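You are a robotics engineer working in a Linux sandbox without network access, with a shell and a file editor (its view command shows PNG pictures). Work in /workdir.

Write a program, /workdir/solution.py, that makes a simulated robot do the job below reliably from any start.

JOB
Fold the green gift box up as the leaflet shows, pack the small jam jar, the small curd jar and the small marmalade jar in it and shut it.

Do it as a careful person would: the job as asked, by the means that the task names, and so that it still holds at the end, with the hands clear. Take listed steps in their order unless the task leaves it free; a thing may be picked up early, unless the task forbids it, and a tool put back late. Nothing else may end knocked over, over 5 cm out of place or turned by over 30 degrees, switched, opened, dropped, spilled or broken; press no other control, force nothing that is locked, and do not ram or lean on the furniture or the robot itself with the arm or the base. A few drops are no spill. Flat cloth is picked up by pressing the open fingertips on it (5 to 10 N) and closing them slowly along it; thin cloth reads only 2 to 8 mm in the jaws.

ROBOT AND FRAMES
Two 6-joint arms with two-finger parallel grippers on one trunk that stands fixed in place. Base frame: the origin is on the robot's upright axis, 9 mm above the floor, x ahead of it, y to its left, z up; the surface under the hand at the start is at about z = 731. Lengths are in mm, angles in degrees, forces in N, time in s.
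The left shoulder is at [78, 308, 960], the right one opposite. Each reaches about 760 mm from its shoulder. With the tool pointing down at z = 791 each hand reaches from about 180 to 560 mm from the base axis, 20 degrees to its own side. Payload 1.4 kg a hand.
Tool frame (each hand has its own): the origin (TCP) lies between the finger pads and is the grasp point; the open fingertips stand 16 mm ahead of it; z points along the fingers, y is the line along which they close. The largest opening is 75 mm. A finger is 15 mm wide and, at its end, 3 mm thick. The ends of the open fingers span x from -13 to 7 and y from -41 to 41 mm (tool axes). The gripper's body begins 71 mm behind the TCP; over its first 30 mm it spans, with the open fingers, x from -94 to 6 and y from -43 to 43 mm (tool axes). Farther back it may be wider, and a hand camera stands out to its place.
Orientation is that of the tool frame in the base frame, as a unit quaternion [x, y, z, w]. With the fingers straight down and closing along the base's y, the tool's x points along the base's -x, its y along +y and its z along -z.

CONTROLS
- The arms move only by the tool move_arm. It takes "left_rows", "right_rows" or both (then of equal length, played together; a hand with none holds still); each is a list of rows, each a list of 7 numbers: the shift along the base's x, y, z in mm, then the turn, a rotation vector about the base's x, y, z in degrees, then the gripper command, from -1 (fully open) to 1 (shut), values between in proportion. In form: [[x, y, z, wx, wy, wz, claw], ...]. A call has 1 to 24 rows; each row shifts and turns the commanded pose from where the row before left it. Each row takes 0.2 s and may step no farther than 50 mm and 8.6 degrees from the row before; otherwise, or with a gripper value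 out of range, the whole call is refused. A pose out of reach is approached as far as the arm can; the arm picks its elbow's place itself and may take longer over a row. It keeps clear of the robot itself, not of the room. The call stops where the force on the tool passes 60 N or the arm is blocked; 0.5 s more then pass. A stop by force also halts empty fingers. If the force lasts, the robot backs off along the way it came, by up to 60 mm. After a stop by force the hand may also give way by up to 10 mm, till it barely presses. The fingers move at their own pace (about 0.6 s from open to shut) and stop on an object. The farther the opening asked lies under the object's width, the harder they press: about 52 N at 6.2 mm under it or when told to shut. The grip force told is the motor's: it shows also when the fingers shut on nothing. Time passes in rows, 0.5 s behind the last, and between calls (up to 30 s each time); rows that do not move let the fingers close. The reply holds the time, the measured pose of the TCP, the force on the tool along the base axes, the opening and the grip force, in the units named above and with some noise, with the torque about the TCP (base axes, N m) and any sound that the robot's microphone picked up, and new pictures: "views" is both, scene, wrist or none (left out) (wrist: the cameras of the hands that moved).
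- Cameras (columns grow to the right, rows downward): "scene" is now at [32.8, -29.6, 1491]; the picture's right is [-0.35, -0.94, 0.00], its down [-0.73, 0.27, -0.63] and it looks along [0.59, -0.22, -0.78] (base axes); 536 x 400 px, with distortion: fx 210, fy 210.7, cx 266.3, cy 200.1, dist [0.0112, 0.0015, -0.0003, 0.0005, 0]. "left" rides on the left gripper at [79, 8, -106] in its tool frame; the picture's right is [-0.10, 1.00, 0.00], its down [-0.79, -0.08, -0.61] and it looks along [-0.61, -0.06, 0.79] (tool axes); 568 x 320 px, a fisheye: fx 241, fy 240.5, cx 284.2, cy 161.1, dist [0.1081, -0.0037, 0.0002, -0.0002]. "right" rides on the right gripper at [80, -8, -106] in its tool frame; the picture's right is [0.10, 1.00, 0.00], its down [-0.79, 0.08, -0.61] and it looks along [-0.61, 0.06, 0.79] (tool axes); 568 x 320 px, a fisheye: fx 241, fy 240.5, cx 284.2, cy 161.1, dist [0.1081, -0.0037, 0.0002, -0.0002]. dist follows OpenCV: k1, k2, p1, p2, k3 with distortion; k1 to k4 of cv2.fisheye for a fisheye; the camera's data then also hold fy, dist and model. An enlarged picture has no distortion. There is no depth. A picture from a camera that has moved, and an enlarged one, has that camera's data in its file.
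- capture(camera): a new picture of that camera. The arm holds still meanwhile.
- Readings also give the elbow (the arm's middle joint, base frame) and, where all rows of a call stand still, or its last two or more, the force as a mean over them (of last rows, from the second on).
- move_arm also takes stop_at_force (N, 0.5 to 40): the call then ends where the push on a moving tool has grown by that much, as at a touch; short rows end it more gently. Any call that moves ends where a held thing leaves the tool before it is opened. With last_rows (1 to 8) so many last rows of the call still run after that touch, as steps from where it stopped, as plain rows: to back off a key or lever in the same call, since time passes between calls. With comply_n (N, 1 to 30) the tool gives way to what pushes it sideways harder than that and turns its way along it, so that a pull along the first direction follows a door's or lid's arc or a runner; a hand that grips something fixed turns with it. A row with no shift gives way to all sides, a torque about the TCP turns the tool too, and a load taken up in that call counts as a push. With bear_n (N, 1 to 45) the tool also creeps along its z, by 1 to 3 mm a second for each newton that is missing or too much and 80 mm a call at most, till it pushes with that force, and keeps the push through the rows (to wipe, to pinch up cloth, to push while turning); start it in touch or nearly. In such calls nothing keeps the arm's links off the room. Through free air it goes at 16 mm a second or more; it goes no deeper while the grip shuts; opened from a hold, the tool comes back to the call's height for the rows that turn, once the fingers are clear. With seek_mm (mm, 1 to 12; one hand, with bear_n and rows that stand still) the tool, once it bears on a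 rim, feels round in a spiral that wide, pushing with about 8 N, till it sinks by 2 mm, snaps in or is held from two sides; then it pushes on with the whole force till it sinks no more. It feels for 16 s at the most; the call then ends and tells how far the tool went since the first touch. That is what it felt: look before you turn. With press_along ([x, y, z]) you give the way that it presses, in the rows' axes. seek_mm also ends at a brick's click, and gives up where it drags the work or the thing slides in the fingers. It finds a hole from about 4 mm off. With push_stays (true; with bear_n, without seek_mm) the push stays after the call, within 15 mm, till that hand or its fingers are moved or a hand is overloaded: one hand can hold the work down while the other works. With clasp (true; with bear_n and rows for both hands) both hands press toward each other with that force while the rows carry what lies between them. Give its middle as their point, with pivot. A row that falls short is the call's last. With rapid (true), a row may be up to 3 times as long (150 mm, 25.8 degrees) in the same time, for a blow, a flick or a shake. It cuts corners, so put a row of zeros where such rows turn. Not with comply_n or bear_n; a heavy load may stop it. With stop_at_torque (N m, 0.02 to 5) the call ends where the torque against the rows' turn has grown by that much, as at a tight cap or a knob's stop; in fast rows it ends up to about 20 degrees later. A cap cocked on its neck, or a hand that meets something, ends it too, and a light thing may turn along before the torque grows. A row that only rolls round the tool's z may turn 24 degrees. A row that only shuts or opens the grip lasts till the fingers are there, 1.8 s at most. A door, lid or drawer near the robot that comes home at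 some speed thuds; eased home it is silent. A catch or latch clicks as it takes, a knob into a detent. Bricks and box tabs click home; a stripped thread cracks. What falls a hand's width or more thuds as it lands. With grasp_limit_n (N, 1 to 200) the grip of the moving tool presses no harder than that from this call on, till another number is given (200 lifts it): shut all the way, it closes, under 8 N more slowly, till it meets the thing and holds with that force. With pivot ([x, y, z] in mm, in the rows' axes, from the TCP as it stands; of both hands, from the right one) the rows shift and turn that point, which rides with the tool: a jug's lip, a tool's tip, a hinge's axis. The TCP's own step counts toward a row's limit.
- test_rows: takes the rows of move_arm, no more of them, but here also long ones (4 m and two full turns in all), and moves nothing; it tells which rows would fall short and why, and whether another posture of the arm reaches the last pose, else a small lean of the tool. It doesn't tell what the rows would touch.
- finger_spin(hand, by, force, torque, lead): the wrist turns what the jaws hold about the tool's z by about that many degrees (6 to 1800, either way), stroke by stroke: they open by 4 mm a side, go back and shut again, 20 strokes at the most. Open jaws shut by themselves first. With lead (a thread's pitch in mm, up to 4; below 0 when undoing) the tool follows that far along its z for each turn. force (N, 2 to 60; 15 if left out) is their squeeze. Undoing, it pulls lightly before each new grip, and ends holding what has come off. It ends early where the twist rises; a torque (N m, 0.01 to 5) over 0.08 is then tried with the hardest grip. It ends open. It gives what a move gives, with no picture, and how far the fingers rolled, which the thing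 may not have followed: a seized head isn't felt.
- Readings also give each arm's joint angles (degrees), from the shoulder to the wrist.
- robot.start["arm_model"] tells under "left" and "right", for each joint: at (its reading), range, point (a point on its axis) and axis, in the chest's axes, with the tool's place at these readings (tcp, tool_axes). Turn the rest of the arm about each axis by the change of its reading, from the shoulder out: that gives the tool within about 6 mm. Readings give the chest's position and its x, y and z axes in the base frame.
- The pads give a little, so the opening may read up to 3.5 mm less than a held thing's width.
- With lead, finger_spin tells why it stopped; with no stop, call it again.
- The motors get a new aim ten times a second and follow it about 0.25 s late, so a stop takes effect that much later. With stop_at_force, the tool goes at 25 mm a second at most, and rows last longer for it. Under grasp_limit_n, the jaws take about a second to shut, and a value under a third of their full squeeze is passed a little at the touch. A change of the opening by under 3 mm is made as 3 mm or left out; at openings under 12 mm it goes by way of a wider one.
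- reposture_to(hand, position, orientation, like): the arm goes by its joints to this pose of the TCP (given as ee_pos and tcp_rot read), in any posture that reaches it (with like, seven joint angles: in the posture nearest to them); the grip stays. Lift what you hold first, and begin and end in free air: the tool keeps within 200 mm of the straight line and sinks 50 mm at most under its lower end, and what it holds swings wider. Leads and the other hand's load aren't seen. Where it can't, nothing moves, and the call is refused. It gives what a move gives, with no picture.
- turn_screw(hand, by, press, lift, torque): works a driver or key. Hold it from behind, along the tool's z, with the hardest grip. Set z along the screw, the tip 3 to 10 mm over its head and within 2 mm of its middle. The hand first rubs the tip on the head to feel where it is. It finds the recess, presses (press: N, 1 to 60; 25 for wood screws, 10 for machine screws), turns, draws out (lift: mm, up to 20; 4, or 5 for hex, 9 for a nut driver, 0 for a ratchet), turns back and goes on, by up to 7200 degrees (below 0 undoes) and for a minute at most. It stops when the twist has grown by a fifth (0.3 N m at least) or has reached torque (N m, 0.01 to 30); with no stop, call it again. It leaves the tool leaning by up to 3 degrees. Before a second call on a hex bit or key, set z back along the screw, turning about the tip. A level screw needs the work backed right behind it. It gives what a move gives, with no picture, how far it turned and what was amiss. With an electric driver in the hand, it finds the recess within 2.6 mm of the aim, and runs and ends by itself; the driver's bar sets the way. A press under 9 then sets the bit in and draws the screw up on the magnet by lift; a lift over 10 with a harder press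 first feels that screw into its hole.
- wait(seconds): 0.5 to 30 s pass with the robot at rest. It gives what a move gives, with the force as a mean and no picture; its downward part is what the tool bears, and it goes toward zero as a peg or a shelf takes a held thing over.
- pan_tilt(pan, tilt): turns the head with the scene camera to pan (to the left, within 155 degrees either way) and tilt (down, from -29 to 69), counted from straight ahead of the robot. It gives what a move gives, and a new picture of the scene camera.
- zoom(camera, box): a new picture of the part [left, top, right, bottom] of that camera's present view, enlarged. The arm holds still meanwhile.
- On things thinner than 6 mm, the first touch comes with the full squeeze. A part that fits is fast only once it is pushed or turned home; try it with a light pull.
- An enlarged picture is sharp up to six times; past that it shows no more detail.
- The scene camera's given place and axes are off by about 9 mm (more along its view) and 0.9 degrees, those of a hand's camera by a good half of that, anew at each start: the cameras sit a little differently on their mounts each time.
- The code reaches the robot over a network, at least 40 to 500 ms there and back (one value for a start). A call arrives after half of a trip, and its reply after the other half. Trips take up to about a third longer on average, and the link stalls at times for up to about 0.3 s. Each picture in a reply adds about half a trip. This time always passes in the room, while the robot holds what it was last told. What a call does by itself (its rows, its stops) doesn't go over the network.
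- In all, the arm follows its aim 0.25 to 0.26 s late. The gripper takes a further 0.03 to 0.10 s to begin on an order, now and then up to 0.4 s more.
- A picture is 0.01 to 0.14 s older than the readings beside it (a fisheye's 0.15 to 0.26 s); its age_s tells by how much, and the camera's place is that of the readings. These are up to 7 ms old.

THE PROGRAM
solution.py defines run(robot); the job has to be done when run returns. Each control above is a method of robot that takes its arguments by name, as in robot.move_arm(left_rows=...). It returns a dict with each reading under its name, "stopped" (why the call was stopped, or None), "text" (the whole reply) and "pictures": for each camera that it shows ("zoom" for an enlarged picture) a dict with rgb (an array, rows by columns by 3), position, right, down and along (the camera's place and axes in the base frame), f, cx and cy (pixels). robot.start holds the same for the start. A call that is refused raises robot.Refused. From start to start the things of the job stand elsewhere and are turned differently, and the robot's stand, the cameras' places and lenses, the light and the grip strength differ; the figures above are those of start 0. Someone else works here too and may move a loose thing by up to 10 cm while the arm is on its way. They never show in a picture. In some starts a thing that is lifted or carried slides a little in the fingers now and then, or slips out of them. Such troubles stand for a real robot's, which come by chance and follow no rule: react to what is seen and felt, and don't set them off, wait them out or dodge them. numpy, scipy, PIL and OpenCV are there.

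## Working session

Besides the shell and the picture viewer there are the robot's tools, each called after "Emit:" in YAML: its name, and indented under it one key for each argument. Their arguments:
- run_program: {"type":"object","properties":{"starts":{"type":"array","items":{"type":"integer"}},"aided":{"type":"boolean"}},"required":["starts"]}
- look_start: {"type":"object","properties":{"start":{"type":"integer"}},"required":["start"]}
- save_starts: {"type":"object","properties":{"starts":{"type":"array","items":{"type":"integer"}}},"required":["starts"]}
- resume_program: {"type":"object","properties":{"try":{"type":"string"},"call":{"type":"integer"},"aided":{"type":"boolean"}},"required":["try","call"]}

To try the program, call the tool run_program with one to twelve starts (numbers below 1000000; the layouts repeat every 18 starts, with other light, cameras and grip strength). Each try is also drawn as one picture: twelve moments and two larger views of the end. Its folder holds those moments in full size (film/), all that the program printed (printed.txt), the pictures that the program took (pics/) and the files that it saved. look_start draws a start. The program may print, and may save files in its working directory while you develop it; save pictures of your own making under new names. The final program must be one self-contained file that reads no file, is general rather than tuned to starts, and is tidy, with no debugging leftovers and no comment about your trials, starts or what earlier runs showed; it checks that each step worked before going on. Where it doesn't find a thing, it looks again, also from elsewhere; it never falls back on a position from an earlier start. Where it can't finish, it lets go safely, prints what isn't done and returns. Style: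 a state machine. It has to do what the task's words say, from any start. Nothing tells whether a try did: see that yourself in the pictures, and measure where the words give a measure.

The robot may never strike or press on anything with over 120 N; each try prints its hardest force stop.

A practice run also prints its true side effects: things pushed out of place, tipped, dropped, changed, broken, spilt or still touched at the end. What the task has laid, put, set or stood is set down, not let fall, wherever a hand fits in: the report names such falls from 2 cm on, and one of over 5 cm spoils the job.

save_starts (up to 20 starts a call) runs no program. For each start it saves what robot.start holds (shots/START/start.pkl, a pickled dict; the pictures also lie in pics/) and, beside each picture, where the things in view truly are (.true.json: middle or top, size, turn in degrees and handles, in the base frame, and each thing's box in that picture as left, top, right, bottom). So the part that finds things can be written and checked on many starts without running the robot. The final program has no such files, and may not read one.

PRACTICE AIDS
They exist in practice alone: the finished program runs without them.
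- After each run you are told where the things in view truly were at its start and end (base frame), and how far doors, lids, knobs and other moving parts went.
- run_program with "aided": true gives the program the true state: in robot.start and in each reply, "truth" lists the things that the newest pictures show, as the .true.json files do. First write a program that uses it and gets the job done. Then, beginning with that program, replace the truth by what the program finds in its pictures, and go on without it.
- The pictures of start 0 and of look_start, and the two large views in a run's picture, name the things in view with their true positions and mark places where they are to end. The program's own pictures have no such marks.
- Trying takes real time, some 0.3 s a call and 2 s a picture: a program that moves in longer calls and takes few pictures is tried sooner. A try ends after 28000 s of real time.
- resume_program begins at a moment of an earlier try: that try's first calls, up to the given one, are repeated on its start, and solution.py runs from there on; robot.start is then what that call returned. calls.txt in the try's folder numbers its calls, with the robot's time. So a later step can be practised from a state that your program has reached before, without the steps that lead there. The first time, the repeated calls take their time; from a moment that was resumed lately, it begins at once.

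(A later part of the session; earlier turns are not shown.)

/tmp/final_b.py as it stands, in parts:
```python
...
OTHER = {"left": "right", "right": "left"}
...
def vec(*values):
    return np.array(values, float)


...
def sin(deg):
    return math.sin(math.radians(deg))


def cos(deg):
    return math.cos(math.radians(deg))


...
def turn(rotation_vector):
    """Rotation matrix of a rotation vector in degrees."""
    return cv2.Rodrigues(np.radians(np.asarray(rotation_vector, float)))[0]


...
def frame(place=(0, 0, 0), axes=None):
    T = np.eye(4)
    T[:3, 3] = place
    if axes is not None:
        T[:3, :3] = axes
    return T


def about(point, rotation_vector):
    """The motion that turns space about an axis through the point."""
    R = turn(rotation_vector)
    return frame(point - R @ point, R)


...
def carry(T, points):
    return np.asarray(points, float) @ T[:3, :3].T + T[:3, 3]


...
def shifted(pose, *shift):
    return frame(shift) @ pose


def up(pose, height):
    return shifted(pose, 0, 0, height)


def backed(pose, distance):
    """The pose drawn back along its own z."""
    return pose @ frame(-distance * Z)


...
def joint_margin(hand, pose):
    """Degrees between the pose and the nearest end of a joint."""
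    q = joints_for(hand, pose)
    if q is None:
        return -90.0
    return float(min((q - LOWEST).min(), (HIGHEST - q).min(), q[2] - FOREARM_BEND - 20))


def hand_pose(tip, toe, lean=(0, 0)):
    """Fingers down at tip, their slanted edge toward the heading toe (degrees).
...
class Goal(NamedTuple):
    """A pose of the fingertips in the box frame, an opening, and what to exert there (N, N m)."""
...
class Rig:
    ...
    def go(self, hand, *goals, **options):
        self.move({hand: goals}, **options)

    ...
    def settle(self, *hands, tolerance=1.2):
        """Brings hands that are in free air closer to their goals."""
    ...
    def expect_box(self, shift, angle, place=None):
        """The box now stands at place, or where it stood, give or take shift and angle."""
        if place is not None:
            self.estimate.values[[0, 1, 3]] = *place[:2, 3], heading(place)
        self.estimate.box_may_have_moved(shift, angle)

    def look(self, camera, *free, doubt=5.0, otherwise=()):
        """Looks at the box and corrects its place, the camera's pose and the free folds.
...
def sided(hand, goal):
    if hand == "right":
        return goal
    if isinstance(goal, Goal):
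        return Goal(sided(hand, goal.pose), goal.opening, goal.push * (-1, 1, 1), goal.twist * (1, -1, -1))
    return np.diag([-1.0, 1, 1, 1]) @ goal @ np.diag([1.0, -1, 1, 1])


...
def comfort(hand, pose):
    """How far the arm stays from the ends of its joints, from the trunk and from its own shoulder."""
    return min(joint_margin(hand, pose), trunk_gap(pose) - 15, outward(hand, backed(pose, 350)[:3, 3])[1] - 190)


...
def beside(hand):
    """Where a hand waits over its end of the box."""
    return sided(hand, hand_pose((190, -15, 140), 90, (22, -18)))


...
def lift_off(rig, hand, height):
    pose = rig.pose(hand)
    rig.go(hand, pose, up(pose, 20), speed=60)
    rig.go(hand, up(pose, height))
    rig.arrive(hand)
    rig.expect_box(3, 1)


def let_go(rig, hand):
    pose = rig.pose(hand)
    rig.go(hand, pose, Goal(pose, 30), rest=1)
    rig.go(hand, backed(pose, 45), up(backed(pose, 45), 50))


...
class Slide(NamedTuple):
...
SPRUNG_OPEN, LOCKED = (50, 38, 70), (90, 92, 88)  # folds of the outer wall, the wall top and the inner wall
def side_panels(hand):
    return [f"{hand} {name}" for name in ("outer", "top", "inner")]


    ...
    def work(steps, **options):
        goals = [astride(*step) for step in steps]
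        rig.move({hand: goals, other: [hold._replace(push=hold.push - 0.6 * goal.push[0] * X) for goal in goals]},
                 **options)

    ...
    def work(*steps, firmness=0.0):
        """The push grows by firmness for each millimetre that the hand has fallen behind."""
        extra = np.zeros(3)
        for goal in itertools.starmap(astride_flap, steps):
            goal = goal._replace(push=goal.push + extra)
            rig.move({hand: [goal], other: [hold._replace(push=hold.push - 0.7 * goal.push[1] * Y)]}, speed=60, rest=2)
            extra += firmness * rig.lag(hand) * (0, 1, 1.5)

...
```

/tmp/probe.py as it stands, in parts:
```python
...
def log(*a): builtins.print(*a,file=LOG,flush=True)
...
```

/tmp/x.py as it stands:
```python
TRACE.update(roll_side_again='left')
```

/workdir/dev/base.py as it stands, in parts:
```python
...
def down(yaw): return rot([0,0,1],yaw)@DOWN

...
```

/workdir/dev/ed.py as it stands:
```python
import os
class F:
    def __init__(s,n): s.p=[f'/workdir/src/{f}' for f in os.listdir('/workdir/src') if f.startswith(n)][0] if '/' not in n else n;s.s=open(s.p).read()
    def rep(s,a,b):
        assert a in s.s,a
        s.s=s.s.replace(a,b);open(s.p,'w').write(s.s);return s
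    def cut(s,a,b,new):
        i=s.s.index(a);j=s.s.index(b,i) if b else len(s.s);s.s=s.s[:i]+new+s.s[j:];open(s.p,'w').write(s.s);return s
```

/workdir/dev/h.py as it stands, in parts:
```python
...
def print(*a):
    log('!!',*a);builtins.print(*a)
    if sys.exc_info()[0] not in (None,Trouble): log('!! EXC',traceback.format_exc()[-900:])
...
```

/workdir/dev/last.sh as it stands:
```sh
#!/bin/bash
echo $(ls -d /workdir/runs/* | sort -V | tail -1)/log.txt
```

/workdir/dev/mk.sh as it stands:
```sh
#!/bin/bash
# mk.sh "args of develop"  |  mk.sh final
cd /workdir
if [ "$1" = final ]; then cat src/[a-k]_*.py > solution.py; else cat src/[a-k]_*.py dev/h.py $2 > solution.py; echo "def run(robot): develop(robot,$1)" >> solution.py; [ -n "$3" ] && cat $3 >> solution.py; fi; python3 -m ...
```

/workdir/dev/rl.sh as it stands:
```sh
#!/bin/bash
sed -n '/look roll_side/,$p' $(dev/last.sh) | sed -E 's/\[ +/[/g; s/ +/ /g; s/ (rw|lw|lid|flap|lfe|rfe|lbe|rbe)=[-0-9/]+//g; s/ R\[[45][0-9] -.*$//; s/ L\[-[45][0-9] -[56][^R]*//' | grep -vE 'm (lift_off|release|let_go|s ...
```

```bash
cd /workdir && cat src/c_arm.py src/f_hands.py
```

```text
# ---------------------------------------------------------------- arms
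# A hand's pose is the frame of its fingertips: the tool's axes, with the
# origin midway between the ends of the fingers.

TIP = frame((0.5, 0, 15.5))
FULL_OPENING = 75.0
HAND_CORNERS = [(x, side * y, z) for side in (-1, 1) for x, y, z in (
    (0, 41, 0), (-94, 44, -84), (0, 60, -70), (-138, 28, -130), (-138, 28, -205), (106, 23, -113))]
SHOULDER = {"left": vec(60, 300, 960), "right": vec(60, -300, 960)}
SHOULDER_OUT, UPPER_ARM, FOREARM, FOREARM_BEND, WRIST_LINK = 20.0, 264.0, 252.2, 13.76, 74.0
WRIST_TO_TIP = vec(44.0, 0, 166.0) + TIP[:3, 3]
LOWEST = vec(-140, -88, 2, -88, -88, -118)
HIGHEST = vec(140, 118, 175, 88, 88, 118)
STIFFNESS = np.radians(vec(80, 80, 80, 10, 10, 10))  # N m for each degree that a joint gives
FRICTION = vec(0.15, 0.33, 0.3, 0.25, 0.25, 0.2)  # degrees that a joint trails its aim


def joints_for(hand, pose):
    """Swing, shoulder, elbow, pitch, yaw and roll for a pose; None if it is too far."""
    axes = pose[:3, :3]
    wrist = pose[:3, 3] - axes @ WRIST_TO_TIP - SHOULDER[hand]
    swing = math.degrees(math.atan2(wrist[1], wrist[0]))
    back = turn(-swing * Z)
    wrist, axes = back @ wrist, back @ axes
    pitch = math.degrees(math.atan2(axes[0, 2], axes[2, 2])) % 360
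    yaw = math.degrees(math.asin(np.clip(-axes[1, 2], -1, 1)))
    rest = (turn(pitch * Y) @ turn(yaw * X)).T @ axes
    roll = math.degrees(math.atan2(rest[1, 0], rest[0, 0]))
    out, up = wrist[0] - SHOULDER_OUT - WRIST_LINK * sin(pitch), wrist[2] - WRIST_LINK * cos(pitch)
    straight = (out * out + up * up - UPPER_ARM ** 2 - FOREARM ** 2) / (2 * UPPER_ARM * FOREARM)
    if abs(straight) >= 1:
        return None
    bend = math.degrees(math.acos(straight))
    shoulder = math.degrees(math.atan2(out, up)
                            - math.atan2(FOREARM * sin(bend), UPPER_ARM + FOREARM * cos(bend)))
    elbow = bend + FOREARM_BEND
    return vec(swing, shoulder, elbow, pitch - shoulder - elbow, yaw, roll)


def link_frames(hand, q):
    """Frames at the six joints and, last, at the fingertips."""
    steps = ((SHOULDER[hand], Z), (SHOULDER_OUT * X, Y), (UPPER_ARM * Z, Y),
             (FOREARM * vec(-sin(FOREARM_BEND), 0, cos(FOREARM_BEND)), Y),
             (WRIST_LINK * Z, X), (0 * Z, Z))
    frames = [np.eye(4)]
    for (shift, axis), angle in zip(steps, q):
        frames.append(frames[-1] @ frame(shift, turn(axis * angle)))
    return frames[1:] + [frames[-1] @ frame(WRIST_TO_TIP)]


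def tip_levers(hand, q):
    """Torque on each joint for each N, and for each N m, at the fingertips (base axes)."""
    *links, tip = link_frames(hand, q)
    axes = np.array([link[:3, axis] for link, axis in zip(links, (2, 1, 1, 1, 0, 2))])
    return np.array([np.cross(axes, [tip[:3, 3] - link[:3, 3] for link in links]) / 1000, axes])


def joint_margin(hand, pose):
    """Degrees between the pose and the nearest end of a joint."""
    q = joints_for(hand, pose)
    if q is None:
        return -90.0
    return float(min((q - LOWEST).min(), (HIGHEST - q).min(), q[2] - FOREARM_BEND - 20))


def hand_pose(tip, toe, lean=(0, 0)):
    """Fingers down at tip, their slanted edge toward the heading toe (degrees).

    lean: degrees by which the wrist is then tipped toward x and toward y.
    """
    upright = turn(toe * Z) @ np.diag([-1.0, 1.0, -1.0])
    return frame(tip, turn((-lean[1], lean[0], 0)) @ upright)


def pointing(tip, wrist, camera):
    """Fingers at tip, with the wrist and the camera lying in the given directions from them."""
    z = -unit(wrist)
    x = unit(camera - z * (camera @ z))
    return frame(tip, np.column_stack([x, np.cross(z, x), z]))


def trunk_gap(pose):
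    """About how far a hand is from the robot's trunk."""
    x, y, z = carry(pose, (-20, 0, -103))
    height = (z - 850) / 100
    return x - 247 + 36.5 * height + 13 * max(height, -1.4) ** 2 + 0.8 * max(0, abs(y) - 380)


def finger_edges(opening):
    """Points on the fingers' outline as the hand's camera sees it, and the directions there."""
    corners = np.array([(6.3, 21, -59.5), (6.3, 7.4, -27.1), (6.3, 2.7, -0.3), (6.3, 0, -0.3),
                        (-6.2, 0, -0.3), (-34.3, 1.35, -31.5)]) + (0, opening / 2 + 0.5, 0)
    spans = ((8, 0.03, 0.9), (8, 0.1, 0.92), (2, 0.4, 0.6), (3, 0.3, 0.8), (10, 0.1, 1.0))
    points, directions = [], []
    for side in (-1, 1):
        ends = corners * (1, side, 1)
        for a, b, (count, first, last) in zip(ends, ends[1:], spans):
            points += [a + (b - a) * t for t in np.linspace(first, last, count)]
            directions += [side * unit(b - a)] * count
    return np.array(points), np.array(directions)


def image_normals(picture, points, directions):
    pixels = picture.project(points)
    along = picture.project(points + 0.3 * directions) - pixels
    along /= np.linalg.norm(along, axis=1, keepdims=True) + 1e-9
    return pixels, np.column_stack([-along[:, 1], along[:, 0]])


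def calibrate_mount(picture, nominal, opening):
    """Where the camera truly sits on the hand, from the open fingers in its picture.

    Returns that frame and the share of the fingers' outline that fits it.
    """
    points, directions = finger_edges(opening)
    change = np.zeros(6)
    for reach in (20, 14, 9, 5, 3):
        view = inverse(nudged(nominal, change))
        pixels, normals = image_normals(picture, carry(view, points), directions @ view[:3, :3].T)
        offsets = np.arange(-reach, reach + 0.1, 0.5)
        light = picture.colours(pixels[:, None] + offsets[:, None] * normals[:, None]).max(-1)
        found, strength = steepest_rise(light, offsets, np.roll(light, 4, 1) < 95)
        seen = pixels + found[:, None] * normals

        def residuals(c):
            now = picture.project(carry(inverse(nudged(nominal, c)), points))
            return ((now - seen) * normals).sum(1)[strength > 25]

        change, _ = solve(residuals, change, vec(4, 4, 4, 0.3, 0.3, 0.3), reach / 6)
    return nudged(nominal, change), np.sum(abs(residuals(change)) < 0.6) / len(points)


# ---------------------------------------------------------------- what the steps share
# Poses are written for the right hand and mirrored for the left.

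def sided(hand, goal):
    if hand == "right":
        return goal
    if isinstance(goal, Goal):
        return Goal(sided(hand, goal.pose), goal.opening, goal.push * (-1, 1, 1), goal.twist * (1, -1, -1))
    return np.diag([-1.0, 1, 1, 1]) @ goal @ np.diag([1.0, -1, 1, 1])


def outward(hand, tip):
    """The heading from the hand's shoulder to a point of the base frame, and the distance."""
    x, y = tip[:2] - SHOULDER[hand][:2]
    return math.degrees(math.atan2(y, x)), math.hypot(x, y)


def leaning(hand, tip, lean, roll=0):
    """A pose in the base frame that leans toward the shoulder or, below 0, away from the trunk."""
    toe, _ = outward(hand, tip)
    return hand_pose(tip, toe + roll, -lean * vec(cos(toe), sin(toe)) if lean > 0 else (-lean, 0))


def comfort(hand, pose):
    """How far the arm stays from the ends of its joints, from the trunk and from its own shoulder."""
    return min(joint_margin(hand, pose), trunk_gap(pose) - 15, outward(hand, backed(pose, 350)[:3, 3])[1] - 190)


def waypoint(rig, hand, tip):
    """A comfortable pose with the fingertips at a point of the box frame."""
    tip = carry(rig.box, tip)
    poses = [leaning(hand, tip, lean) for lean in sorted(range(-25, 66, 5), key=lambda lean: abs(lean - 8))]
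    return inverse(rig.box) @ max(poses, key=lambda pose: min(comfort(hand, pose), 18))


def aside(rig, hand, x=250, y=440, toe=-45):
    """Where a hand waits, out of the head camera's view of the table."""
    side = 1 if hand == "left" else -1
    return inverse(rig.box) @ hand_pose((x, y * side, rig.box[2, 3] + 240), toe * side)


def beside(hand):
    """Where a hand waits over its end of the box."""
    return sided(hand, hand_pose((190, -15, 140), 90, (22, -18)))


def press(rig, hand, pose, force):
    """Holds the box down with shut fingers."""
    rig.go(hand, Goal(backed(up(pose, 14), 70), 0), up(pose, 14))
    rig.look(hand)
    rig.go(hand, Goal(pose, push=-2 * Z), speed=30)
    require(abs(rig.lag(hand)[2]) < 8, f"the {hand} hand didn't land on the box")
    rig.go(hand, Goal(pose, push=-force * Z), speed=100)
    require(rig.lag(hand)[2] < 25, f"the {hand} hand has slipped off the box")
    rig.expect_box(4, 1)


def lift_off(rig, hand, height):
    pose = rig.pose(hand)
    rig.go(hand, pose, up(pose, 20), speed=60)
    rig.go(hand, up(pose, height))
    rig.arrive(hand)
    rig.expect_box(3, 1)


def let_go(rig, hand):
    pose = rig.pose(hand)
    rig.go(hand, pose, Goal(pose, 30), rest=1)
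    rig.go(hand, backed(pose, 45), up(backed(pose, 45), 50))


def require_card(rig, hand):
    require(0.3 < rig.width(hand) < 9, f"the {hand} hand has missed the card")


def require_fold(rig, name, low, high):
    require(low < rig.folds[name] < high, f"the {name} panel stands at {rig.folds[name]:.0f} degrees")


def wings_inside(rig):
    return rig.folds["lid"] > 12 and all(80 < rig.folds[f"{hand} wing"] < 110 for hand in HANDS)


def search_box(rig, camera, shapes):
    """Takes the hands aside, and finds where the box stands and which of the shapes (sets of folds) it has."""
    rig.travel({hand: aside(rig, hand) for hand in HANDS})
    view, flat = rig.view(camera), max(map(abs, rig.folds.values())) < 40
    sightings = [(*find_box(*view, folds, rig.box, *((500, 180) if flat else (200, 87))), folds) for folds in shapes]
    score, place, folds = max(sightings, key=lambda sighting: sighting[0])
    require(score > 0, "the box isn't in view")
    rig.folds = dict(folds)
    rig.expect_box(10, 4, place)
    unsure = [name for name in PANELS if np.ptp([shape[name] for shape in shapes]) > 10]
    rig.look(camera, *unsure, doubt=8, otherwise=[shape for shape in shapes if shape != folds])
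```

```bash
cd /workdir && python3 - <<'E'
import sys
sys.path.insert(0,'dev')
from ed import F
f=F('h_')
f.rep('''    Both fingers get under the wall before the other hand takes the front wall, whose ear may press it down.
    """
    other = OTHER[hand]
''','''    Both fingers get under the wall before the other hand takes the front wall, whose ear may press it down.
    A wall that has sprung open again gets a second, tighter stroke over its top.
    """
    other, sprung = OTHER[hand], rig.folds[f"{hand} inner"] > 40
''')
f=F('h_')
f.rep('''        rig.look(hand, *side_panels(hand))
    work([(95, 48, 30, 31''','''        rig.look(hand, *side_panels(hand))
    if sprung:
        for step in ((96, 47, 62, 56, (-1.5, -0.5)), (96, 50, 64, 32, (-1.5, -0.5)), (95, 49, 48, 31, (-3.8, -6)),
                     (95, 49, 32, 28, (-1.8, -9))):
            work([step], speed=60, rest=1)
    work([(95, 48, 30, 31''')
E
echo "TRACE.update(roll_side='left')" > /tmp/x.py; dev/mk.sh "resume=('170_start59',407),until='RIGHT_ROLL',most=3" /tmp/x.py
```

```text
(no output)
```

Emit:
resume_program:
  try: "170_start59"
  call: 407
  aided: true

```text
start 59: the program ran to its end; ended at 926 s after 139 calls; force stops 0; side effects: none; picture: runs/173_start59/film.png
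truly, at the start (base frame, mm): green gift box middle [425.0, 128.0, 737.0], turned 39.0 degrees; small jam jar middle [357.0, 434.0, 755.0], turned 6.0 degrees; green gift box inside top [422.0, 131.0, 738.0], turned 39.0 degrees; small curd jar middle [539.0, 411.0, 755.0], turned 66.0 degrees; small marmalade jar middle [448.0, -106.0, 755.0], turned -112.0 degrees; green gift box left inner wall middle [274.0, 7.0, 737.0], turned to -0.0 degrees (shut 90.0, open 0.0); green gift box left wall top middle [300.0, 28.0, 737.0], turned to -0.0 degrees (shut 90.0, open 0.0); green gift box left outer wall middle [327.0, 50.0, 737.0], turned to -0.0 degrees (shut 90.0, open 0.0); green gift box left front ear middle [388.0, -6.0, 737.0], turned to -0.0 degrees (shut 90.0, open 0.0); green gift box lid middle [321.0, 256.0, 737.0], turned to -0.0 degrees (shut 90.0, open 0.0); green gift box right lid wing middle [403.0, 322.0, 737.0], turned to 0.0 degrees (shut 90.0, open 0.0); green gift box tuck flap middle [273.0, 317.0, 737.0], turned to -0.0 degrees (shut 90.0, open 0.0); green gift box left back ear middle [286.0, 121.0, 737.0], turned to 0.0 degrees (shut 90.0, open 0.0); green gift box back wall middle [372.0, 193.0, 737.0], turned to -0.0 degrees (shut 90.0, open 0.0); green gift box right back ear middle [461.0, 262.0, 737.0], turned to 0.0 degrees (shut 90.0, open 0.0); green gift box left lid wing middle [240.0, 190.0, 737.0], turned to 0.0 degrees (shut 90.0, open 0.0)
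truly, at the end (base frame, mm): green gift box middle [416.0, -5.0, 737.0], turned -90.0 degrees; small jam jar middle [357.0, 434.0, 755.0], turned 6.0 degrees; green gift box inside top [420.0, -4.0, 738.0], turned -90.0 degrees; small curd jar middle [539.0, 411.0, 755.0], turned 66.0 degrees; small marmalade jar middle [626.0, -274.0, 755.0], turned -137.0 degrees; green gift box right front ear middle [385.0, -95.0, 769.0], turned to 89.1 degrees (shut 90.0, open 0.0); green gift box front wall middle [361.0, -5.0, 768.0], turned to 84.6 degrees (shut 90.0, open 0.0); green gift box right back ear middle [453.0, -95.0, 771.0], turned to 86.6 degrees (shut 90.0, open 0.0); green gift box left inner wall middle [415.0, 98.0, 802.0], turned to 72.8 degrees (shut 90.0, open 0.0); green gift box right wall top middle [417.0, -157.0, 767.0], turned to 1.0 degrees (shut 90.0, open 0.0); green gift box right outer wall middle [417.0, -126.0, 751.0], turned to 27.2 degrees (shut 90.0, open 0.0); green gift box right inner wall middle [417.0, -187.0, 784.0], turned to 1.1 degrees (shut 90.0, open 0.0); green gift box left wall top middle [414.0, 128.0, 790.0], turned to 38.6 degrees (shut 90.0, open 0.0); green gift box right lid wing middle [520.0, -109.0, 831.0], turned to 0.0 degrees (shut 90.0, open 0.0); green gift box left lid wing middle [519.0, 101.0, 830.0], turned to -1.3 degrees (shut 90.0, open 0.0); green gift box left front ear middle [383.0, 85.0, 769.0], turned to 89.2 degrees (shut 90.0, open 0.0)
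truly, parts that move: green gift box left inner wall turns from 90 (shut) to 0 (open) degrees: -0 at the start, -0 to 122.9 on the way, 72.8 at the end; green gift box left wall top turns from 90 (shut) to 0 (open) degrees: -0 at the start, -0 to 59.5 on the way, 38.6 at the end; green gift box left outer wall turns from 90 (shut) to 0 (open) degrees: -0 at the start, -0 to 90.5 on the way, 51.9 at the end; green gift box left front ear turns from 90 (shut) to 0 (open) degrees: -0 at the start, -0 to 90.2 on the way, 89.2 at the end; green gift box lid turns from 90 (shut) to 0 (open) degrees: -0 at the start, -35.8 to -0 on the way, -35.8 at the end; green gift box right lid wing turns from 90 (shut) to 0 (open) degrees: 0 at the start, 0 to 0 on the way, 0 at the end; green gift box tuck flap turns from 90 (shut) to 0 (open) degrees: -0 at the start, -0 to 7.7 on the way, 7.7 at the end; green gift box left back ear turns from 90 (shut) to 0 (open) degrees: 0 at the start, 0 to 92.2 on the way, 79.5 at the end
Trying to roll the left side wall in: the left outer panel stands at 52 degrees.
Trying to roll the left side wall in: the left outer panel stands at 52 degrees.
Trying to roll the left side wall in: the left outer panel stands at 52 degrees.
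```

```bash
cd /workdir && dev/rl.sh | head -48
```

```text
 418 look roll_side l #1 123/142 err[1.6 4.2] -0.7 front=86/88 back=79/80 lo=52/51 lt=38/39 li=65/64
 419 m roll_side L[-80 -15 43] lag[3 13 15] F[-2 -1 1] w51.5
 > 420 box 402 -7 -86 lt=43 li=73 lo=78 front=87 ro=27 back=78
 421 look roll_side l #3 157/170 err[-0.5 2.6] -0.9 lo=80/78 lt=64/43 li=55/73
 422 m roll_side L[-85 -10 66] lag[2 3 6] F[2 0 1] w54.6
 > 423 box 402 -7 -86 lt=39 li=64 lo=88 front=87 ro=27
 424 m roll_side L[-90 -11 59] lag[1 4 5] F[0 0 1] w32.5
 > 425 box 402 -7 -86 lt=39 lo=89 li=64 front=87 ro=27
 426 m roll_side L[-86 -17 48] lag[1 14 13] F[2 0 -2] w29.7
 > 427 box 402 -7 -86 lt=51 lo=90 li=81 front=87 ro=27 back=78
 428 m roll_side L[-88 -16 39] lag[5 19 17] F[-2 0 -2] w26.9
 > 429 box 402 -7 -86 lt=52 lo=88 li=98 front=87 ro=27 back=78
 430 m roll_side L[-81 -4 7] lag[1 7 6] F[0 0 -2] w28.0
 > 431 box 402 -7 -86 lo=90 li=106 lt=58 front=86 ro=27 back=78
 432 m roll_side L[-89 -1 7] lag[-1 4 7] F[-1 0 4] w9.0
 > 433 box 402 -8 -86 lo=90 li=120 lt=59 front=87 ro=27 back=78
 434 m roll_side L[-95 -2 6] lag[5 5 6] F[-6 0 -8] w9.5
 > 435 box 402 -7 -86 lo=90 li=120 lt=60 front=87 ro=27 back=78
 436 m roll_side L[-99 -2 5] lag[5 5 0] F[-7 1 -9] w17.6
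 > 437 box 402 -7 -86 lo=90 li=120 lt=60 front=87 ro=27 back=79
 438 m roll_side L[-90 3 90] lag[0 0 0] F[-1 0 2] w30.2
 > 439 box 402 -7 -86 li=71 front=87 lt=39 lo=52 ro=27
 440 look require_rolled l #4 185/205 err[-0.6 2.8] -0.4 lo=52/52 lt=39/39 li=69/71
!! Trying to roll the left side wall in: the left outer panel stands at 52 degrees.
STATE 448 RECOVER box 401 -8 -86 front=84 li=71 ro=27 lt=39
 451 look search_box s #6 459/519 err[-2.5 3.1] -0.9 lo=53/52 lt=40/39 li=68/71
STATE 451 TURN box 401 -8 -86 lt=39 li=71 ro=27 lo=52
STATE 451 SIDES box 401 -8 -86 lt=39 li=71 ro=27 lo=52
STATE 451 LEFT_ROLL box 401 -8 -86 lt=39 li=71 ro=27 lo=52
 452 m finish_side L[-190 -16 155] lag[0 1 0] F[1 0 -2] w44.2 R[190 -15 154] lag[0 0 1] F[-1 1 -1] w16.5
 453 m roll_side L[-244 -6 126] lag[2 0 2] F[1 0 0] w44.2
 > 454 box 401 -8 -86 lt=39 li=71 ro=27 lo=52
 455 m roll_side L[-192 -7 35] lag[1 0 0] F[3 1 -2] w41.2
 > 456 box 401 -8 -86 lt=39 lo=52 li=71 ro=27
 457 m pinch_front
 458 look pinch_front r #11 141/160 err[-3.5 4.5] -0.9 front=83/84
 459 m pinch_front
 460 m pinch_front
 461 m hold_front
 462 look roll_side l #12 107/119 err[2.1 5.1] -0.9 front=86/88 back=77/78 lo=52/52 lt=41/38 li=69/71
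 463 m roll_side L[-81 -14 46] lag[4 12 12] F[1 1 -2] w50.7
 > 464 box 395 -9 -86 lt=40 li=74 lo=77 front=87 ro=27 back=76
 465 look roll_side l #14 143/158 err[0.2 3.5] -1.3 lo=80/77 lt=65/40 li=59/74
 466 m roll_side L[-84 -10 68] lag[2 3 4] F[3 1 0] w56.8
 > 467 box 395 -9 -86 lt=39 li=71 lo=87 front=87 ro=27
 468 m roll_side L[-89 -11 61] lag[0 4 3] F[1 0 2] w31.9
 > 469 box 395 -9 -86 lt=37 lo=90 li=71 front=87 ro=27
 470 m roll_side L[-86 -16 48] lag[2 13 13] F[2 0 -3] w31.4
```

```bash
cd /workdir && cp /tmp/h_old.py src/h_walls.py && cat > /tmp/cl.py <<'E'
import sys; sys.path.insert(0,'/tmp')
from final_b import *
np.set_printoptions(precision=0,suppress=True)
from scipy.spatial import cKDTree
def model(opening):
    P=[]
    for d in np.arange(0,86,3):
        t=np.interp(d,(0,27,60,85),(2.7,7.4,21,22)); w=np.interp(d,(0,31,85),(6,34,90))
        for x in np.arange(-w,6.5,3):
            for s in (-1,1): P+= [(x,s*(opening/2+t),-d),(x,s*opening/2,-d)]
    P+=[(x,y,z) for x in np.arange(-94,7,5) for y in np.arange(-44,45,8) for z in np.arange(-130,-85,7)]
    P+=[(x,y,z) for x in np.arange(-138,-10,8) for y in np.arange(-30,31,10) for z in np.arange(-215,-129,8)]
    P+=[(x,y,z) for x in np.arange(70,107,6) for y in np.arange(-28,29,7) for z in np.arange(-145,-108,6)]
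    P+=[(x,y,z) for x in np.arange(0,75,5) for y in np.arange(-10,11,10) for z in np.arange(-145,-115,6)]
    return np.array(P,float)
def A(y,ly,lean):
    m=vec(90,y,6); return sided('left',about(m,lean*Y)@hand_pose(m,90,(0,ly)))
for bx in (385,425):
  box=frame((bx,0,737),turn(-90*Z))
  for ay,aly,al in ((3,-22,-3),(12,-22,2),(12,-14,2),(18,-16,4)):
    a=A(ay,aly,al); T=cKDTree(carry(a,model(9)))
    for toe,lx,ly in ((90,60,-10),(90,55,-20),(75,55,-15),(60,52,-15),(45,48,-15)):
        b=hand_pose((-96,-34,69),toe,(lx,ly)); pts=carry(b,model(0))
        print(bx,ay,aly,al,'|',toe,lx,ly,'gap %.0f'%T.query(pts)[0].min(),'low %.0f'%pts[pts[:,0]>-70][:,2].min(),'comfort A %.0f B %.0f %.0f'%(comfort('left',box@a),comfort('right',box@b),joint_margin('right',box@b)))
E
python3 /tmp/cl.py
```

```text
385 3 -22 -3 | 90 60 -10 gap 1 low 73 comfort A 62 B 51 51
385 3 -22 -3 | 90 55 -20 gap 0 low 73 comfort A 62 B 31 50
385 3 -22 -3 | 75 55 -15 gap 0 low 75 comfort A 62 B 50 50
385 3 -22 -3 | 60 52 -15 gap 0 low 68 comfort A 62 B 36 36
385 3 -22 -3 | 45 48 -15 gap 0 low 62 comfort A 62 B 23 23
385 12 -22 2 | 90 60 -10 gap 0 low 73 comfort A 60 B 51 51
385 12 -22 2 | 90 55 -20 gap 1 low 73 comfort A 60 B 31 50
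385 12 -22 2 | 75 55 -15 gap 1 low 75 comfort A 60 B 50 50
385 12 -22 2 | 60 52 -15 gap 1 low 68 comfort A 60 B 36 36
385 12 -22 2 | 45 48 -15 gap 1 low 62 comfort A 60 B 23 23
385 12 -14 2 | 90 60 -10 gap 1 low 73 comfort A 65 B 51 51
385 12 -14 2 | 90 55 -20 gap 1 low 73 comfort A 65 B 31 50
385 12 -14 2 | 75 55 -15 gap 0 low 75 comfort A 65 B 50 50
385 12 -14 2 | 60 52 -15 gap 1 low 68 comfort A 65 B 36 36
385 12 -14 2 | 45 48 -15 gap 1 low 62 comfort A 65 B 23 23
385 18 -16 4 | 90 60 -10 gap 0 low 73 comfort A 67 B 51 51
385 18 -16 4 | 90 55 -20 gap 1 low 73 comfort A 67 B 31 50
385 18 -16 4 | 75 55 -15 gap 1 low 75 comfort A 67 B 50 50
385 18 -16 4 | 60 52 -15 gap 1 low 68 comfort A 67 B 36 36
385 18 -16 4 | 45 48 -15 gap 1 low 62 comfort A 67 B 23 23
425 3 -22 -3 | 90 60 -10 gap 1 low 73 comfort A 69 B 49 49
425 3 -22 -3 | 90 55 -20 gap 0 low 73 comfort A 69 B 57 57
425 3 -22 -3 | 75 55 -15 gap 0 low 75 comfort A 69 B 52 52
425 3 -22 -3 | 60 52 -15 gap 0 low 68 comfort A 69 B 39 39
425 3 -22 -3 | 45 48 -15 gap 0 low 62 comfort A 69 B 25 25
425 12 -22 2 | 90 60 -10 gap 0 low 73 comfort A 70 B 49 49
425 12 -22 2 | 90 55 -20 gap 1 low 73 comfort A 70 B 57 57
425 12 -22 2 | 75 55 -15 gap 1 low 75 comfort A 70 B 52 52
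425 12 -22 2 | 60 52 -15 gap 1 low 68 comfort A 70 B 39 39
425 12 -22 2 | 45 48 -15 gap 1 low 62 comfort A 70 B 25 25
425 12 -14 2 | 90 60 -10 gap 1 low 73 comfort A 60 B 49 49
425 12 -14 2 | 90 55 -20 gap 1 low 73 comfort A 60 B 57 57
425 12 -14 2 | 75 55 -15 gap 0 low 75 comfort A 60 B 52 52
425 12 -14 2 | 60 52 -15 gap 1 low 68 comfort A 60 B 39 39
425 12 -14 2 | 45 48 -15 gap 1 low 62 comfort A 60 B 25 25
425 18 -16 4 | 90 60 -10 gap 0 low 73 comfort A 63 B 49 49
425 18 -16 4 | 90 55 -20 gap 1 low 73 comfort A 63 B 57 57
425 18 -16 4 | 75 55 -15 gap 1 low 75 comfort A 63 B 52 52
425 18 -16 4 | 60 52 -15 gap 1 low 68 comfort A 63 B 39 39
425 18 -16 4 | 45 48 -15 gap 1 low 62 comfort A 63 B 25 25
```

```bash
cd /workdir && for r in 162 163 164; do echo == $r; sed -n '/look roll_side/,$p' runs/${r}_start59/log.txt | sed -E 's/\[ +/[/g; s/ +/ /g; s/ (rw|lw|lid|flap|lfe|rfe|lbe|rbe)=[-0-9/]+//g; s/ R\[[45][0-9] -.*$//' | head -16 | cut -c1-120; done; python3 - <<'E'
import glob,re
for f in sorted(glob.glob('/workdir/runs/1[3-6]*/log.txt')):
    L=open(f).read().split('\n')
    if not any('STATE 0 SURVEY' in l for l in L[:3]): continue
    out=[]
    for i,l in enumerate(L):
        if 'look roll_side' in l and 'm roll_side' in L[i-1]+L[i-2]:
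            nxt=next((m for m in L[i:i+22] if 'look require_rolled' in m),'')
            g=lambda s:' '.join(x for x in re.findall(r' [lr][oti]=([-0-9/]+)',s)[:3])
            out.append(g(l)+' -> '+g(nxt))
    print(f.split('/')[3],' || '.join(out[:2]))
E
```

```text
== 162
 393 look roll_side l #3 161/194 err[2.3 4.7] -1.1 front=86/88 back=82/82 lo=36/36 lt=1/3 li=-0/1
 394 m roll_side L[-78 -10 53] lag[1 8 5] F[1 0 -4] w51.5
 395 look roll_side l #5 182/220 err[-1.5 3.8] -0.7 lo=91/90 lt=68/66 li=15/17
 ! 396 stopped in row 6 (left hand): the held thing left the tool; the commanded pose is now the measured one
 397 m roll_side L[-89 -5 48] lag[4 7 10] F[-2 -2 -5] w22.7
 398 m roll_side L[-79 -3 9] lag[-1 6 3] F[0 0 -3] w29.1
 399 m roll_side L[-89 0 11] lag[-1 3 2] F[0 0 1] w9.0
 400 m roll_side L[-94 0 10] lag[4 3 2] F[-6 0 -10] w9.0
 401 m roll_side L[-98 0 6] lag[4 3 -1] F[-7 1 -9] w19.0
 402 m roll_side L[-85 4 90] lag[-5 -1 0] F[0 0 2] w30.5
 403 look require_rolled l #6 241/263 err[-2.1 3.4] -0.8 lo=52/52 lt=38/42 li=69/65
!! Trying to roll the left side wall in: the left outer panel stands at 52 degrees.
 404 m release L[-85 4 89] lag[-1 -1 0] F[0 0 1] w30.5
 405 m release L[-85 3 90] lag[-2 0 -1] F[0 0 0] w44.5
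 406 m release L[-85 -13 137] lag[-2 -3 -2] F[0 0 1] w44.5
 407 m release L[-85 -13 206] lag[-3 -3 -1] F[0 0 1] w44.5
== 163
 390 look roll_side l #3 150/186 err[4.2 3.4] -1.5 front=86/87 back=82/82 lo=36/36 lt=1/3 li=0/1
 391 m roll_side L[-79 -10 55] lag[1 8 3] F[3 1 -5] w51.5
 > 392 box 408 -5 -84 lt=65 li=14 lo=90 front=87 ro=27
 393 look roll_side l #5 187/225 err[-0.6 4. ] -1.1 lo=91/90 lt=66/65 li=13/14
 394 m roll_side L[-85 -7 53] lag[0 9 6] F[2 -1 -6] w24.1
 > 395 box 408 -5 -84 lt=72 lo=90 li=56 front=87 ro=27
 ! 396 stopped in row 4 (left hand): the held thing left the tool; the commanded pose is now the measured one
 397 m roll_side L[-86 -12 32] lag[1 15 18] F[-1 -1 -2] w24.1
 > 398 box 409 -5 -85 lo=89 li=88 lt=71 front=87 ro=27 back=81
 399 m roll_side L[-80 -4 8] lag[0 7 4] F[0 0 -3] w30.0
 > 400 box 409 -5 -85 li=93 lo=89 lt=70 front=86 ro=27 back=81
 401 m roll_side L[-89 0 10] lag[-1 3 4] F[0 0 2] w9.2
 > 402 box 410 -5 -85 lo=90 li=112 lt=68 front=86 ro=27 back=81
 403 m roll_side L[-94 0 9] lag[4 3 3] F[-6 0 -9] w9.5
 > 404 box 410 -5 -85 lo=90 li=112 lt=68 front=86 ro=27 back=81
 405 m roll_side L[-98 1 6] lag[4 2 -1] F[-7 1 -9] w18.8
== 164
 392 look roll_side l #3 149/188 err[5.3 3.9] -1.4 front=88/89 back=83/82 lo=37/36 lt=1/3 li=-1/1
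 393 m roll_side L[-79 -10 53] lag[2 8 6] F[2 1 -4] w51.0
 > 394 box 403 -4 -85 lt=65 lo=90 li=20 front=88 ro=27
 395 look roll_side l #5 198/237 err[-1.4 3.2] -1.1 lo=90/90 lt=69/65 li=16/20
 396 m roll_side L[-90 -6 64] lag[1 -1 1] F[2 0 0] w31.9
 > 397 box 403 -5 -86 lt=41 lo=90 li=9 front=87 ro=27 back=80
 398 m roll_side L[-87 -9 56] lag[2 6 4] F[5 0 -6] w30.8
 > 399 box 403 -5 -86 lt=67 lo=90 li=29 front=87 ro=27
 400 m roll_side L[-85 -9 49] lag[2 12 7] F[1 0 -7] w26.6
 > 401 box 403 -5 -86 lt=74 lo=90 li=55 front=87 ro=27
 402 m roll_side L[-79 -2 10] lag[-1 5 3] F[0 1 -3] w30.0
 > 403 box 403 -5 -86 li=87 lo=90 lt=75 front=87 ro=27 back=82
 404 m roll_side L[-90 1 10] lag[0 2 4] F[-1 0 3] w9.2
 > 405 box 403 -5 -86 lo=90 li=110 lt=70 front=87 ro=27 back=82
 406 m roll_side L[-95 0 8] lag[5 3 4] F[-7 0 -8] w9.5
 > 407 box 403 -5 -86 lo=90 li=109 lt=71 front=87 ro=27 back=82
139_start72 36/36 2/2 1/1 ->  || 90/90 60/55 8/13 -> 
139_start74 35/35 3/4 1/1 ->  || 90/90 65/66 13/12 -> 
139_start75 37/37 1/1 1/1 ->  || 90/90 65/65 12/12 -> 
139_start76 
139_start77 
139_start78 
139_start80 36/36 0/1 1/1 ->  || 91/90 64/60 10/12 -> 
139_start81 36/36 4/4 3/2 ->  || 91/90 66/64 12/13 -> 
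139_start82 36/37 1/1 1/1 ->  || 90/90 61/55 8/13 -> 
139_start83 35/36 2/1 0/1 ->  || 90/90 65/64 12/12 -> 
139_start84 36/36 1/1 1/1 ->  || 90/90 63/61 11/12 -> 
139_start87 35/35 2/2 1/1 ->  || 90/90 63/62 11/12 -> 
140_start59 28/28 8/9 6/5 ->  || 90/90 65/62 12/14 -> 
140_start75 36/36 2/2 1/1 ->  || 90/90 64/62 11/12 -> 
140_start76 
140_start77 36/36 1/1 1/1 ->  || 91/90 66/64 13/13 -> 
140_start78 35/35 2/2 1/1 ->  || 90/90 65/65 13/13 -> 
140_start80 37/36 1/1 1/1 ->  || 91/90 61/57 9/13 -> 
140_start88 36/36 3/3 1/1 ->  || 90/90 64/61 11/12 -> 
140_start89 36/36 3/2 -0/1 ->  || 90/90 64/62 12/12 -> 
140_start91 36/37 2/2 1/1 ->  || 92/90 63/62 11/12 -> 
140_start93 36/36 2/3 2/1 ->  || 91/90 64/64 13/12 -> 
143_start100 36/36 0/1 1/1 -> 90/90 80/80 100/100 || 91/90 70/74 17/11 -> 90/90 80/80 100/100
143_start101 35/35 2/1 -2/1 -> 90/90 80/83 100/97 || 91/90 70/74 17/11 -> 90/90 80/83 100/97
143_start102 32/14 2/3 0/1 -> 87/88 80/12 100/-5 || 84/84 65/-6 13/-6 -> 87/88 80/12 100/-5
143_start59 30/14 3/5 1/1 -> 94/86 80/13 100/-5 || 81/80 67/-3 14/-3 -> 94/86 80/13 100/-5
143_start76 36/36 2/1 -1/1 -> 90/90 80/82 100/98 || 91/90 70/73 17/12 -> 90/90 80/82 100/98
143_start91 37/35 1/4 0/1 -> 90/90 80/82 100/98 || 90/90 65/72 13/11 -> 90/90 80/82 100/98
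143_start94 36/34 -1/1 -1/1 -> 90/90 80/81 100/98 || 91/90 67/68 14/12 -> 90/90 80/81 100/98
143_start95 35/35 1/1 -1/1 -> 52/52 37/41 68/63 || 90/90 64/70 13/13 -> 52/52 37/41 68/63
143_start96 38/35 -1/1 -2/1 -> 90/90 80/90 100/90 || 91/90 68/69 14/12 -> 90/90 80/90 100/90
143_start97 
143_start98 34/33 -0/1 -1/1 -> 90/90 80/74 100/105 || 91/90 65/77 13/12 -> 90/90 80/74 100/105
143_start99 31/13 1/1 -0/1 -> 89/89 80/14 100/-4 || 80/80 67/-2 14/-3 -> 89/89 80/14 100/-4
146_start101 90/90 65/75 13/11 -> 90/90 80/82 100/97 || 90/90 72/73 15/11 -> 90/90 80/84 100/96
146_start103 90/90 65/64 13/12 -> 90/90 80/89 100/90 || 90/90 67/64 10/12 -> 90/90 80/86 100/93
146_start104 90/90 65/63 11/12 -> 90/90 80/86 100/93 || 91/90 69/67 11/12 -> 90/90 80/81 100/98
146_start59 
146_start76 91/90 69/71 15/12 -> 90/90 80/81 100/99 || 90/90 72/74 15/11 -> 90/90 80/82 100/97
146_start95 91/90 69/72 16/12 -> 90/90 80/83 100/96 || 90/90 70/70 13/12 -> 90/90 80/83 100/96
146_start97 91/90 68/70 15/11 -> 90/90 80/83 100/96 || 91/90 72/73 14/11 -> 90/90 80/84 100/95
146_start99 
160_start105 
160_start106 91/90 65/76 13/14 -> 89/90 80/72 100/106 || 90/90 70/70 14/12 -> 90/90 80/76 100/103
160_start107 91/90 66/67 14/12 -> 89/90 80/76 100/103 || 91/90 65/61 9/12 -> 90/90 80/80 100/100
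160_start108 90/90 69/72 16/12 -> 89/90 80/83 100/96 || 90/90 71/71 13/12 -> 89/90 80/83 100/96
160_start109 90/90 67/67 13/12 -> 89/90 80/86 100/93 || 90/90 69/67 11/12 -> 90/90 80/89 100/91
160_start110 91/90 65/72 13/12 -> 90/90 80/84 100/96 || 90/90 71/72 14/11 -> 89/90 80/81 100/98
160_start111 91/90 65/75 13/11 -> 89/90 80/80 100/99 || 91/90 71/71 13/12 -> 90/90 80/82 100/97
160_start112 91/90 70/74 16/10 -> 90/90 80/74 100/105 || 90/90 69/67 12/13 -> 90/90 80/77 100/102
160_start113 91/90 69/70 15/12 -> 90/90 80/81 100/98 || 90/90 69/67 11/12 -> 90/90 80/81 100/98
160_start114 91/90 65/72 13/13 -> 90/90 80/72 100/107 || 90/90 70/70 12/12 -> 90/90 80/76 100/103
160_start115 91/90 65/64 12/12 -> 90/90 80/83 100/97 || 91/90 67/66 12/12 -> 90/90 80/84 100/95
160_start116 91/90 65/80 12/11 -> 90/90 80/78 100/101 || 91/90 67/64 9/12 -> 90/90 80/82 100/98
161_start101 91/90 69/71 15/12 -> 90/90 80/81 100/98 || 91/90 73/75 16/11 -> 90/90 80/79 100/100
161_start105 91/90 71/75 17/11 -> 90/90 80/84 100/95 || 90/90 72/77 17/11 -> 90/90 80/84 100/95
161_start117 91/90 65/75 13/12 -> 90/90 80/77 100/102 || 90/90 70/70 13/12 -> 90/90 80/82 100/97
161_start118 91/90 70/73 17/12 -> 90/90 80/82 100/97 || 90/90 71/70 12/12 -> 90/90 80/82 100/98
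161_start119 92/90 67/68 14/12 -> 90/90 80/87 100/93 || 90/90 65/61 9/12 -> 90/90 80/88 100/92
161_start120 91/90 63/61 11/12 -> 90/90 80/74 100/105 || 91/90 69/67 12/13 -> 90/90 80/80 100/99
161_start121 91/90 70/74 17/12 -> 90/90 80/73 100/106 || 91/90 68/66 11/12 -> 90/90 80/76 100/104
161_start122 91/90 70/72 16/12 -> 90/90 80/81 100/98 || 91/90 73/76 16/11 -> 90/90 80/81 100/98
161_start59 90/90 68/64 15/17 -> 52/52 36/38 67/65
161_start76 90/90 69/72 15/11 -> 90/90 80/82 100/97 || 90/90 73/75 15/11 -> 90/90 80/82 100/98
161_start77 91/90 65/74 13/12 -> 90/90 80/72 100/107 || 90/90 61/78 9/11 -> 90/90 80/77 100/102
161_start97 91/90 68/70 15/12 -> 90/90 80/83 100/96 || 90/90 72/74 15/11 -> 90/90 80/85 100/94
166_start124 91/90 70/74 17/11 -> 90/90 80/74 100/105 || 90/90 66/63 10/12 -> 90/90 80/82 100/98
166_start134 91/90 66/66 13/12 -> 89/90 80/83 100/96 || 90/90 69/67 11/12 -> 90/90 80/85 100/94
```

```bash
cd /workdir && sed -i '/^def A(/,$d' /tmp/cl.py && cat >> /tmp/cl.py <<'E'
def astride(x,z,lean,span):
    m=vec(x-span/2*cos(lean),np.interp(lean,(30,60),(3,-7)),z+span/2*sin(lean))
    return about(m,lean*Y)@hand_pose(m,90,(0,-22))
box=frame((400,0,737),turn(-90*Z))
for bl in (-36,-42,-48):
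    b=hand_pose((82,-3,4),90,(bl,-20)); pts=carry(b,model(0)); T=cKDTree(pts)
    low=pts[(pts[:,2]<66)]
    print(bl,'B comfort',round(comfort('left',box@b)),'under-rim extent',low.min(0),low.max(0),'astride gap',[round(T.query(carry(astride(95,35,l,28),model(28)))[0].min()) for l in (22,30,38)])
    for toe in (15,40,60):
        print('   toe',toe,[(lx,round(T.query(carry(hand_pose((85,0,66),toe,(lx,-10)),model(0)))[0].min()),round(comfort('right',box@hand_pose((85,0,66),toe,(lx,-10))))) for lx in (0,10,20)])
E
python3 /tmp/cl.py
```

```text
-36 B comfort 68 under-rim extent [ -20. -146.    1.] [85. 44. 66.] astride gap [1, 1, 3]
   toe 15 [(0, 2, 15), (10, 10, 19), (20, 16, 21)]
   toe 40 [(0, 6, 40), (10, 16, 43), (20, 16, 46)]
   toe 60 [(0, 7, 49), (10, 15, 57), (20, 17, 64)]
-42 B comfort 64 under-rim extent [ -36. -146.    0.] [85. 63. 66.] astride gap [2, 5, 8]
   toe 15 [(0, 3, 15), (10, 22, 19), (20, 23, 21)]
   toe 40 [(0, 18, 40), (10, 22, 43), (20, 23, 46)]
   toe 60 [(0, 18, 49), (10, 23, 57), (20, 23, 64)]
-48 B comfort 58 under-rim extent [ -48. -147.    0.] [85. 65. 66.] astride gap [6, 10, 13]
   toe 15 [(0, 24, 15), (10, 28, 19), (20, 29, 21)]
   toe 40 [(0, 27, 40), (10, 28, 43), (20, 29, 46)]
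   toe 60 [(0, 28, 49), (10, 29, 57), (20, 29, 64)]
```

```bash
cd /workdir && python3 - <<'E'
import sys
sys.path.insert(0,'dev')
from ed import F
F('h_').rep('''def roll_side(rig, hand):
''','''def force_tab_home(rig, hand):
    """While one hand keeps the wall's top, the other pushes the inner wall to its slot. The first then presses it in."""
    other, rim = OTHER[hand], sided(hand, hand_pose((84, 0, 66), 40, (8, -10)))

    def inside(x, z, outward=0, down=0):
        return sided(hand, Goal(hand_pose((x, -12, z), 90, (-42, -20)), 0, vec(outward, 0, -down)))

    let_go(rig, other)
    rig.go(other, inside(-20, 125), inside(28, 50), speed=100)
    rig.go(other, inside(45, 34), inside(62, 26, 1), inside(74, 18, 1.5), inside(81, 4, 2, 3), inside(81, 4, 4, 14),
           speed=40, rest=1)
    pose = rig.pose(hand)
    rig.go(hand, pose, Goal(pose, 45), backed(pose, 55), Goal(shifted(rim, 0, 0, 35), 0), up(rim, 10), speed=100)
    rig.settle(hand)
    rig.go(hand, Goal(rim, push=-2 * Z), Goal(rim, push=-22 * Z), speed=30, rest=1)
    rig.go(other, inside(81, 8, 6), speed=40, rest=2)
    rig.go(other, inside(70, 10), inside(28, 50), inside(-20, 125), beside(other), speed=100)
    lift_off(rig, hand, 60)
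    rig.folds.update(zip(side_panels(hand), LOCKED))
    rig.expect_box(8, 4)


def roll_side(rig, hand):
''')
F('h_').rep('''    """
    other = OTHER[hand]

    def astride(''','''    """
    other, sprung = OTHER[hand], rig.folds[f"{hand} inner"] > 40

    def astride(''')
F('h_').rep('''    rig.folds.update(zip(side_panels(hand), (90, 65, max(13, rig.folds[f"{hand} inner"] - 10))))
''','''    if sprung:
        work([(95, 42, 32, 28, (-1.5, -4))], speed=60, rest=1)
        return force_tab_home(rig, hand)
    rig.folds.update(zip(side_panels(hand), (90, 65, 13)))
''')
E
echo "TRACE.update(roll_side='left',force_tab_home='left',let_go='left')" > /tmp/x.py; dev/mk.sh "resume=('170_start59',407),until='RIGHT_ROLL',most=1" /tmp/x.py
```

```text
(no output)
```

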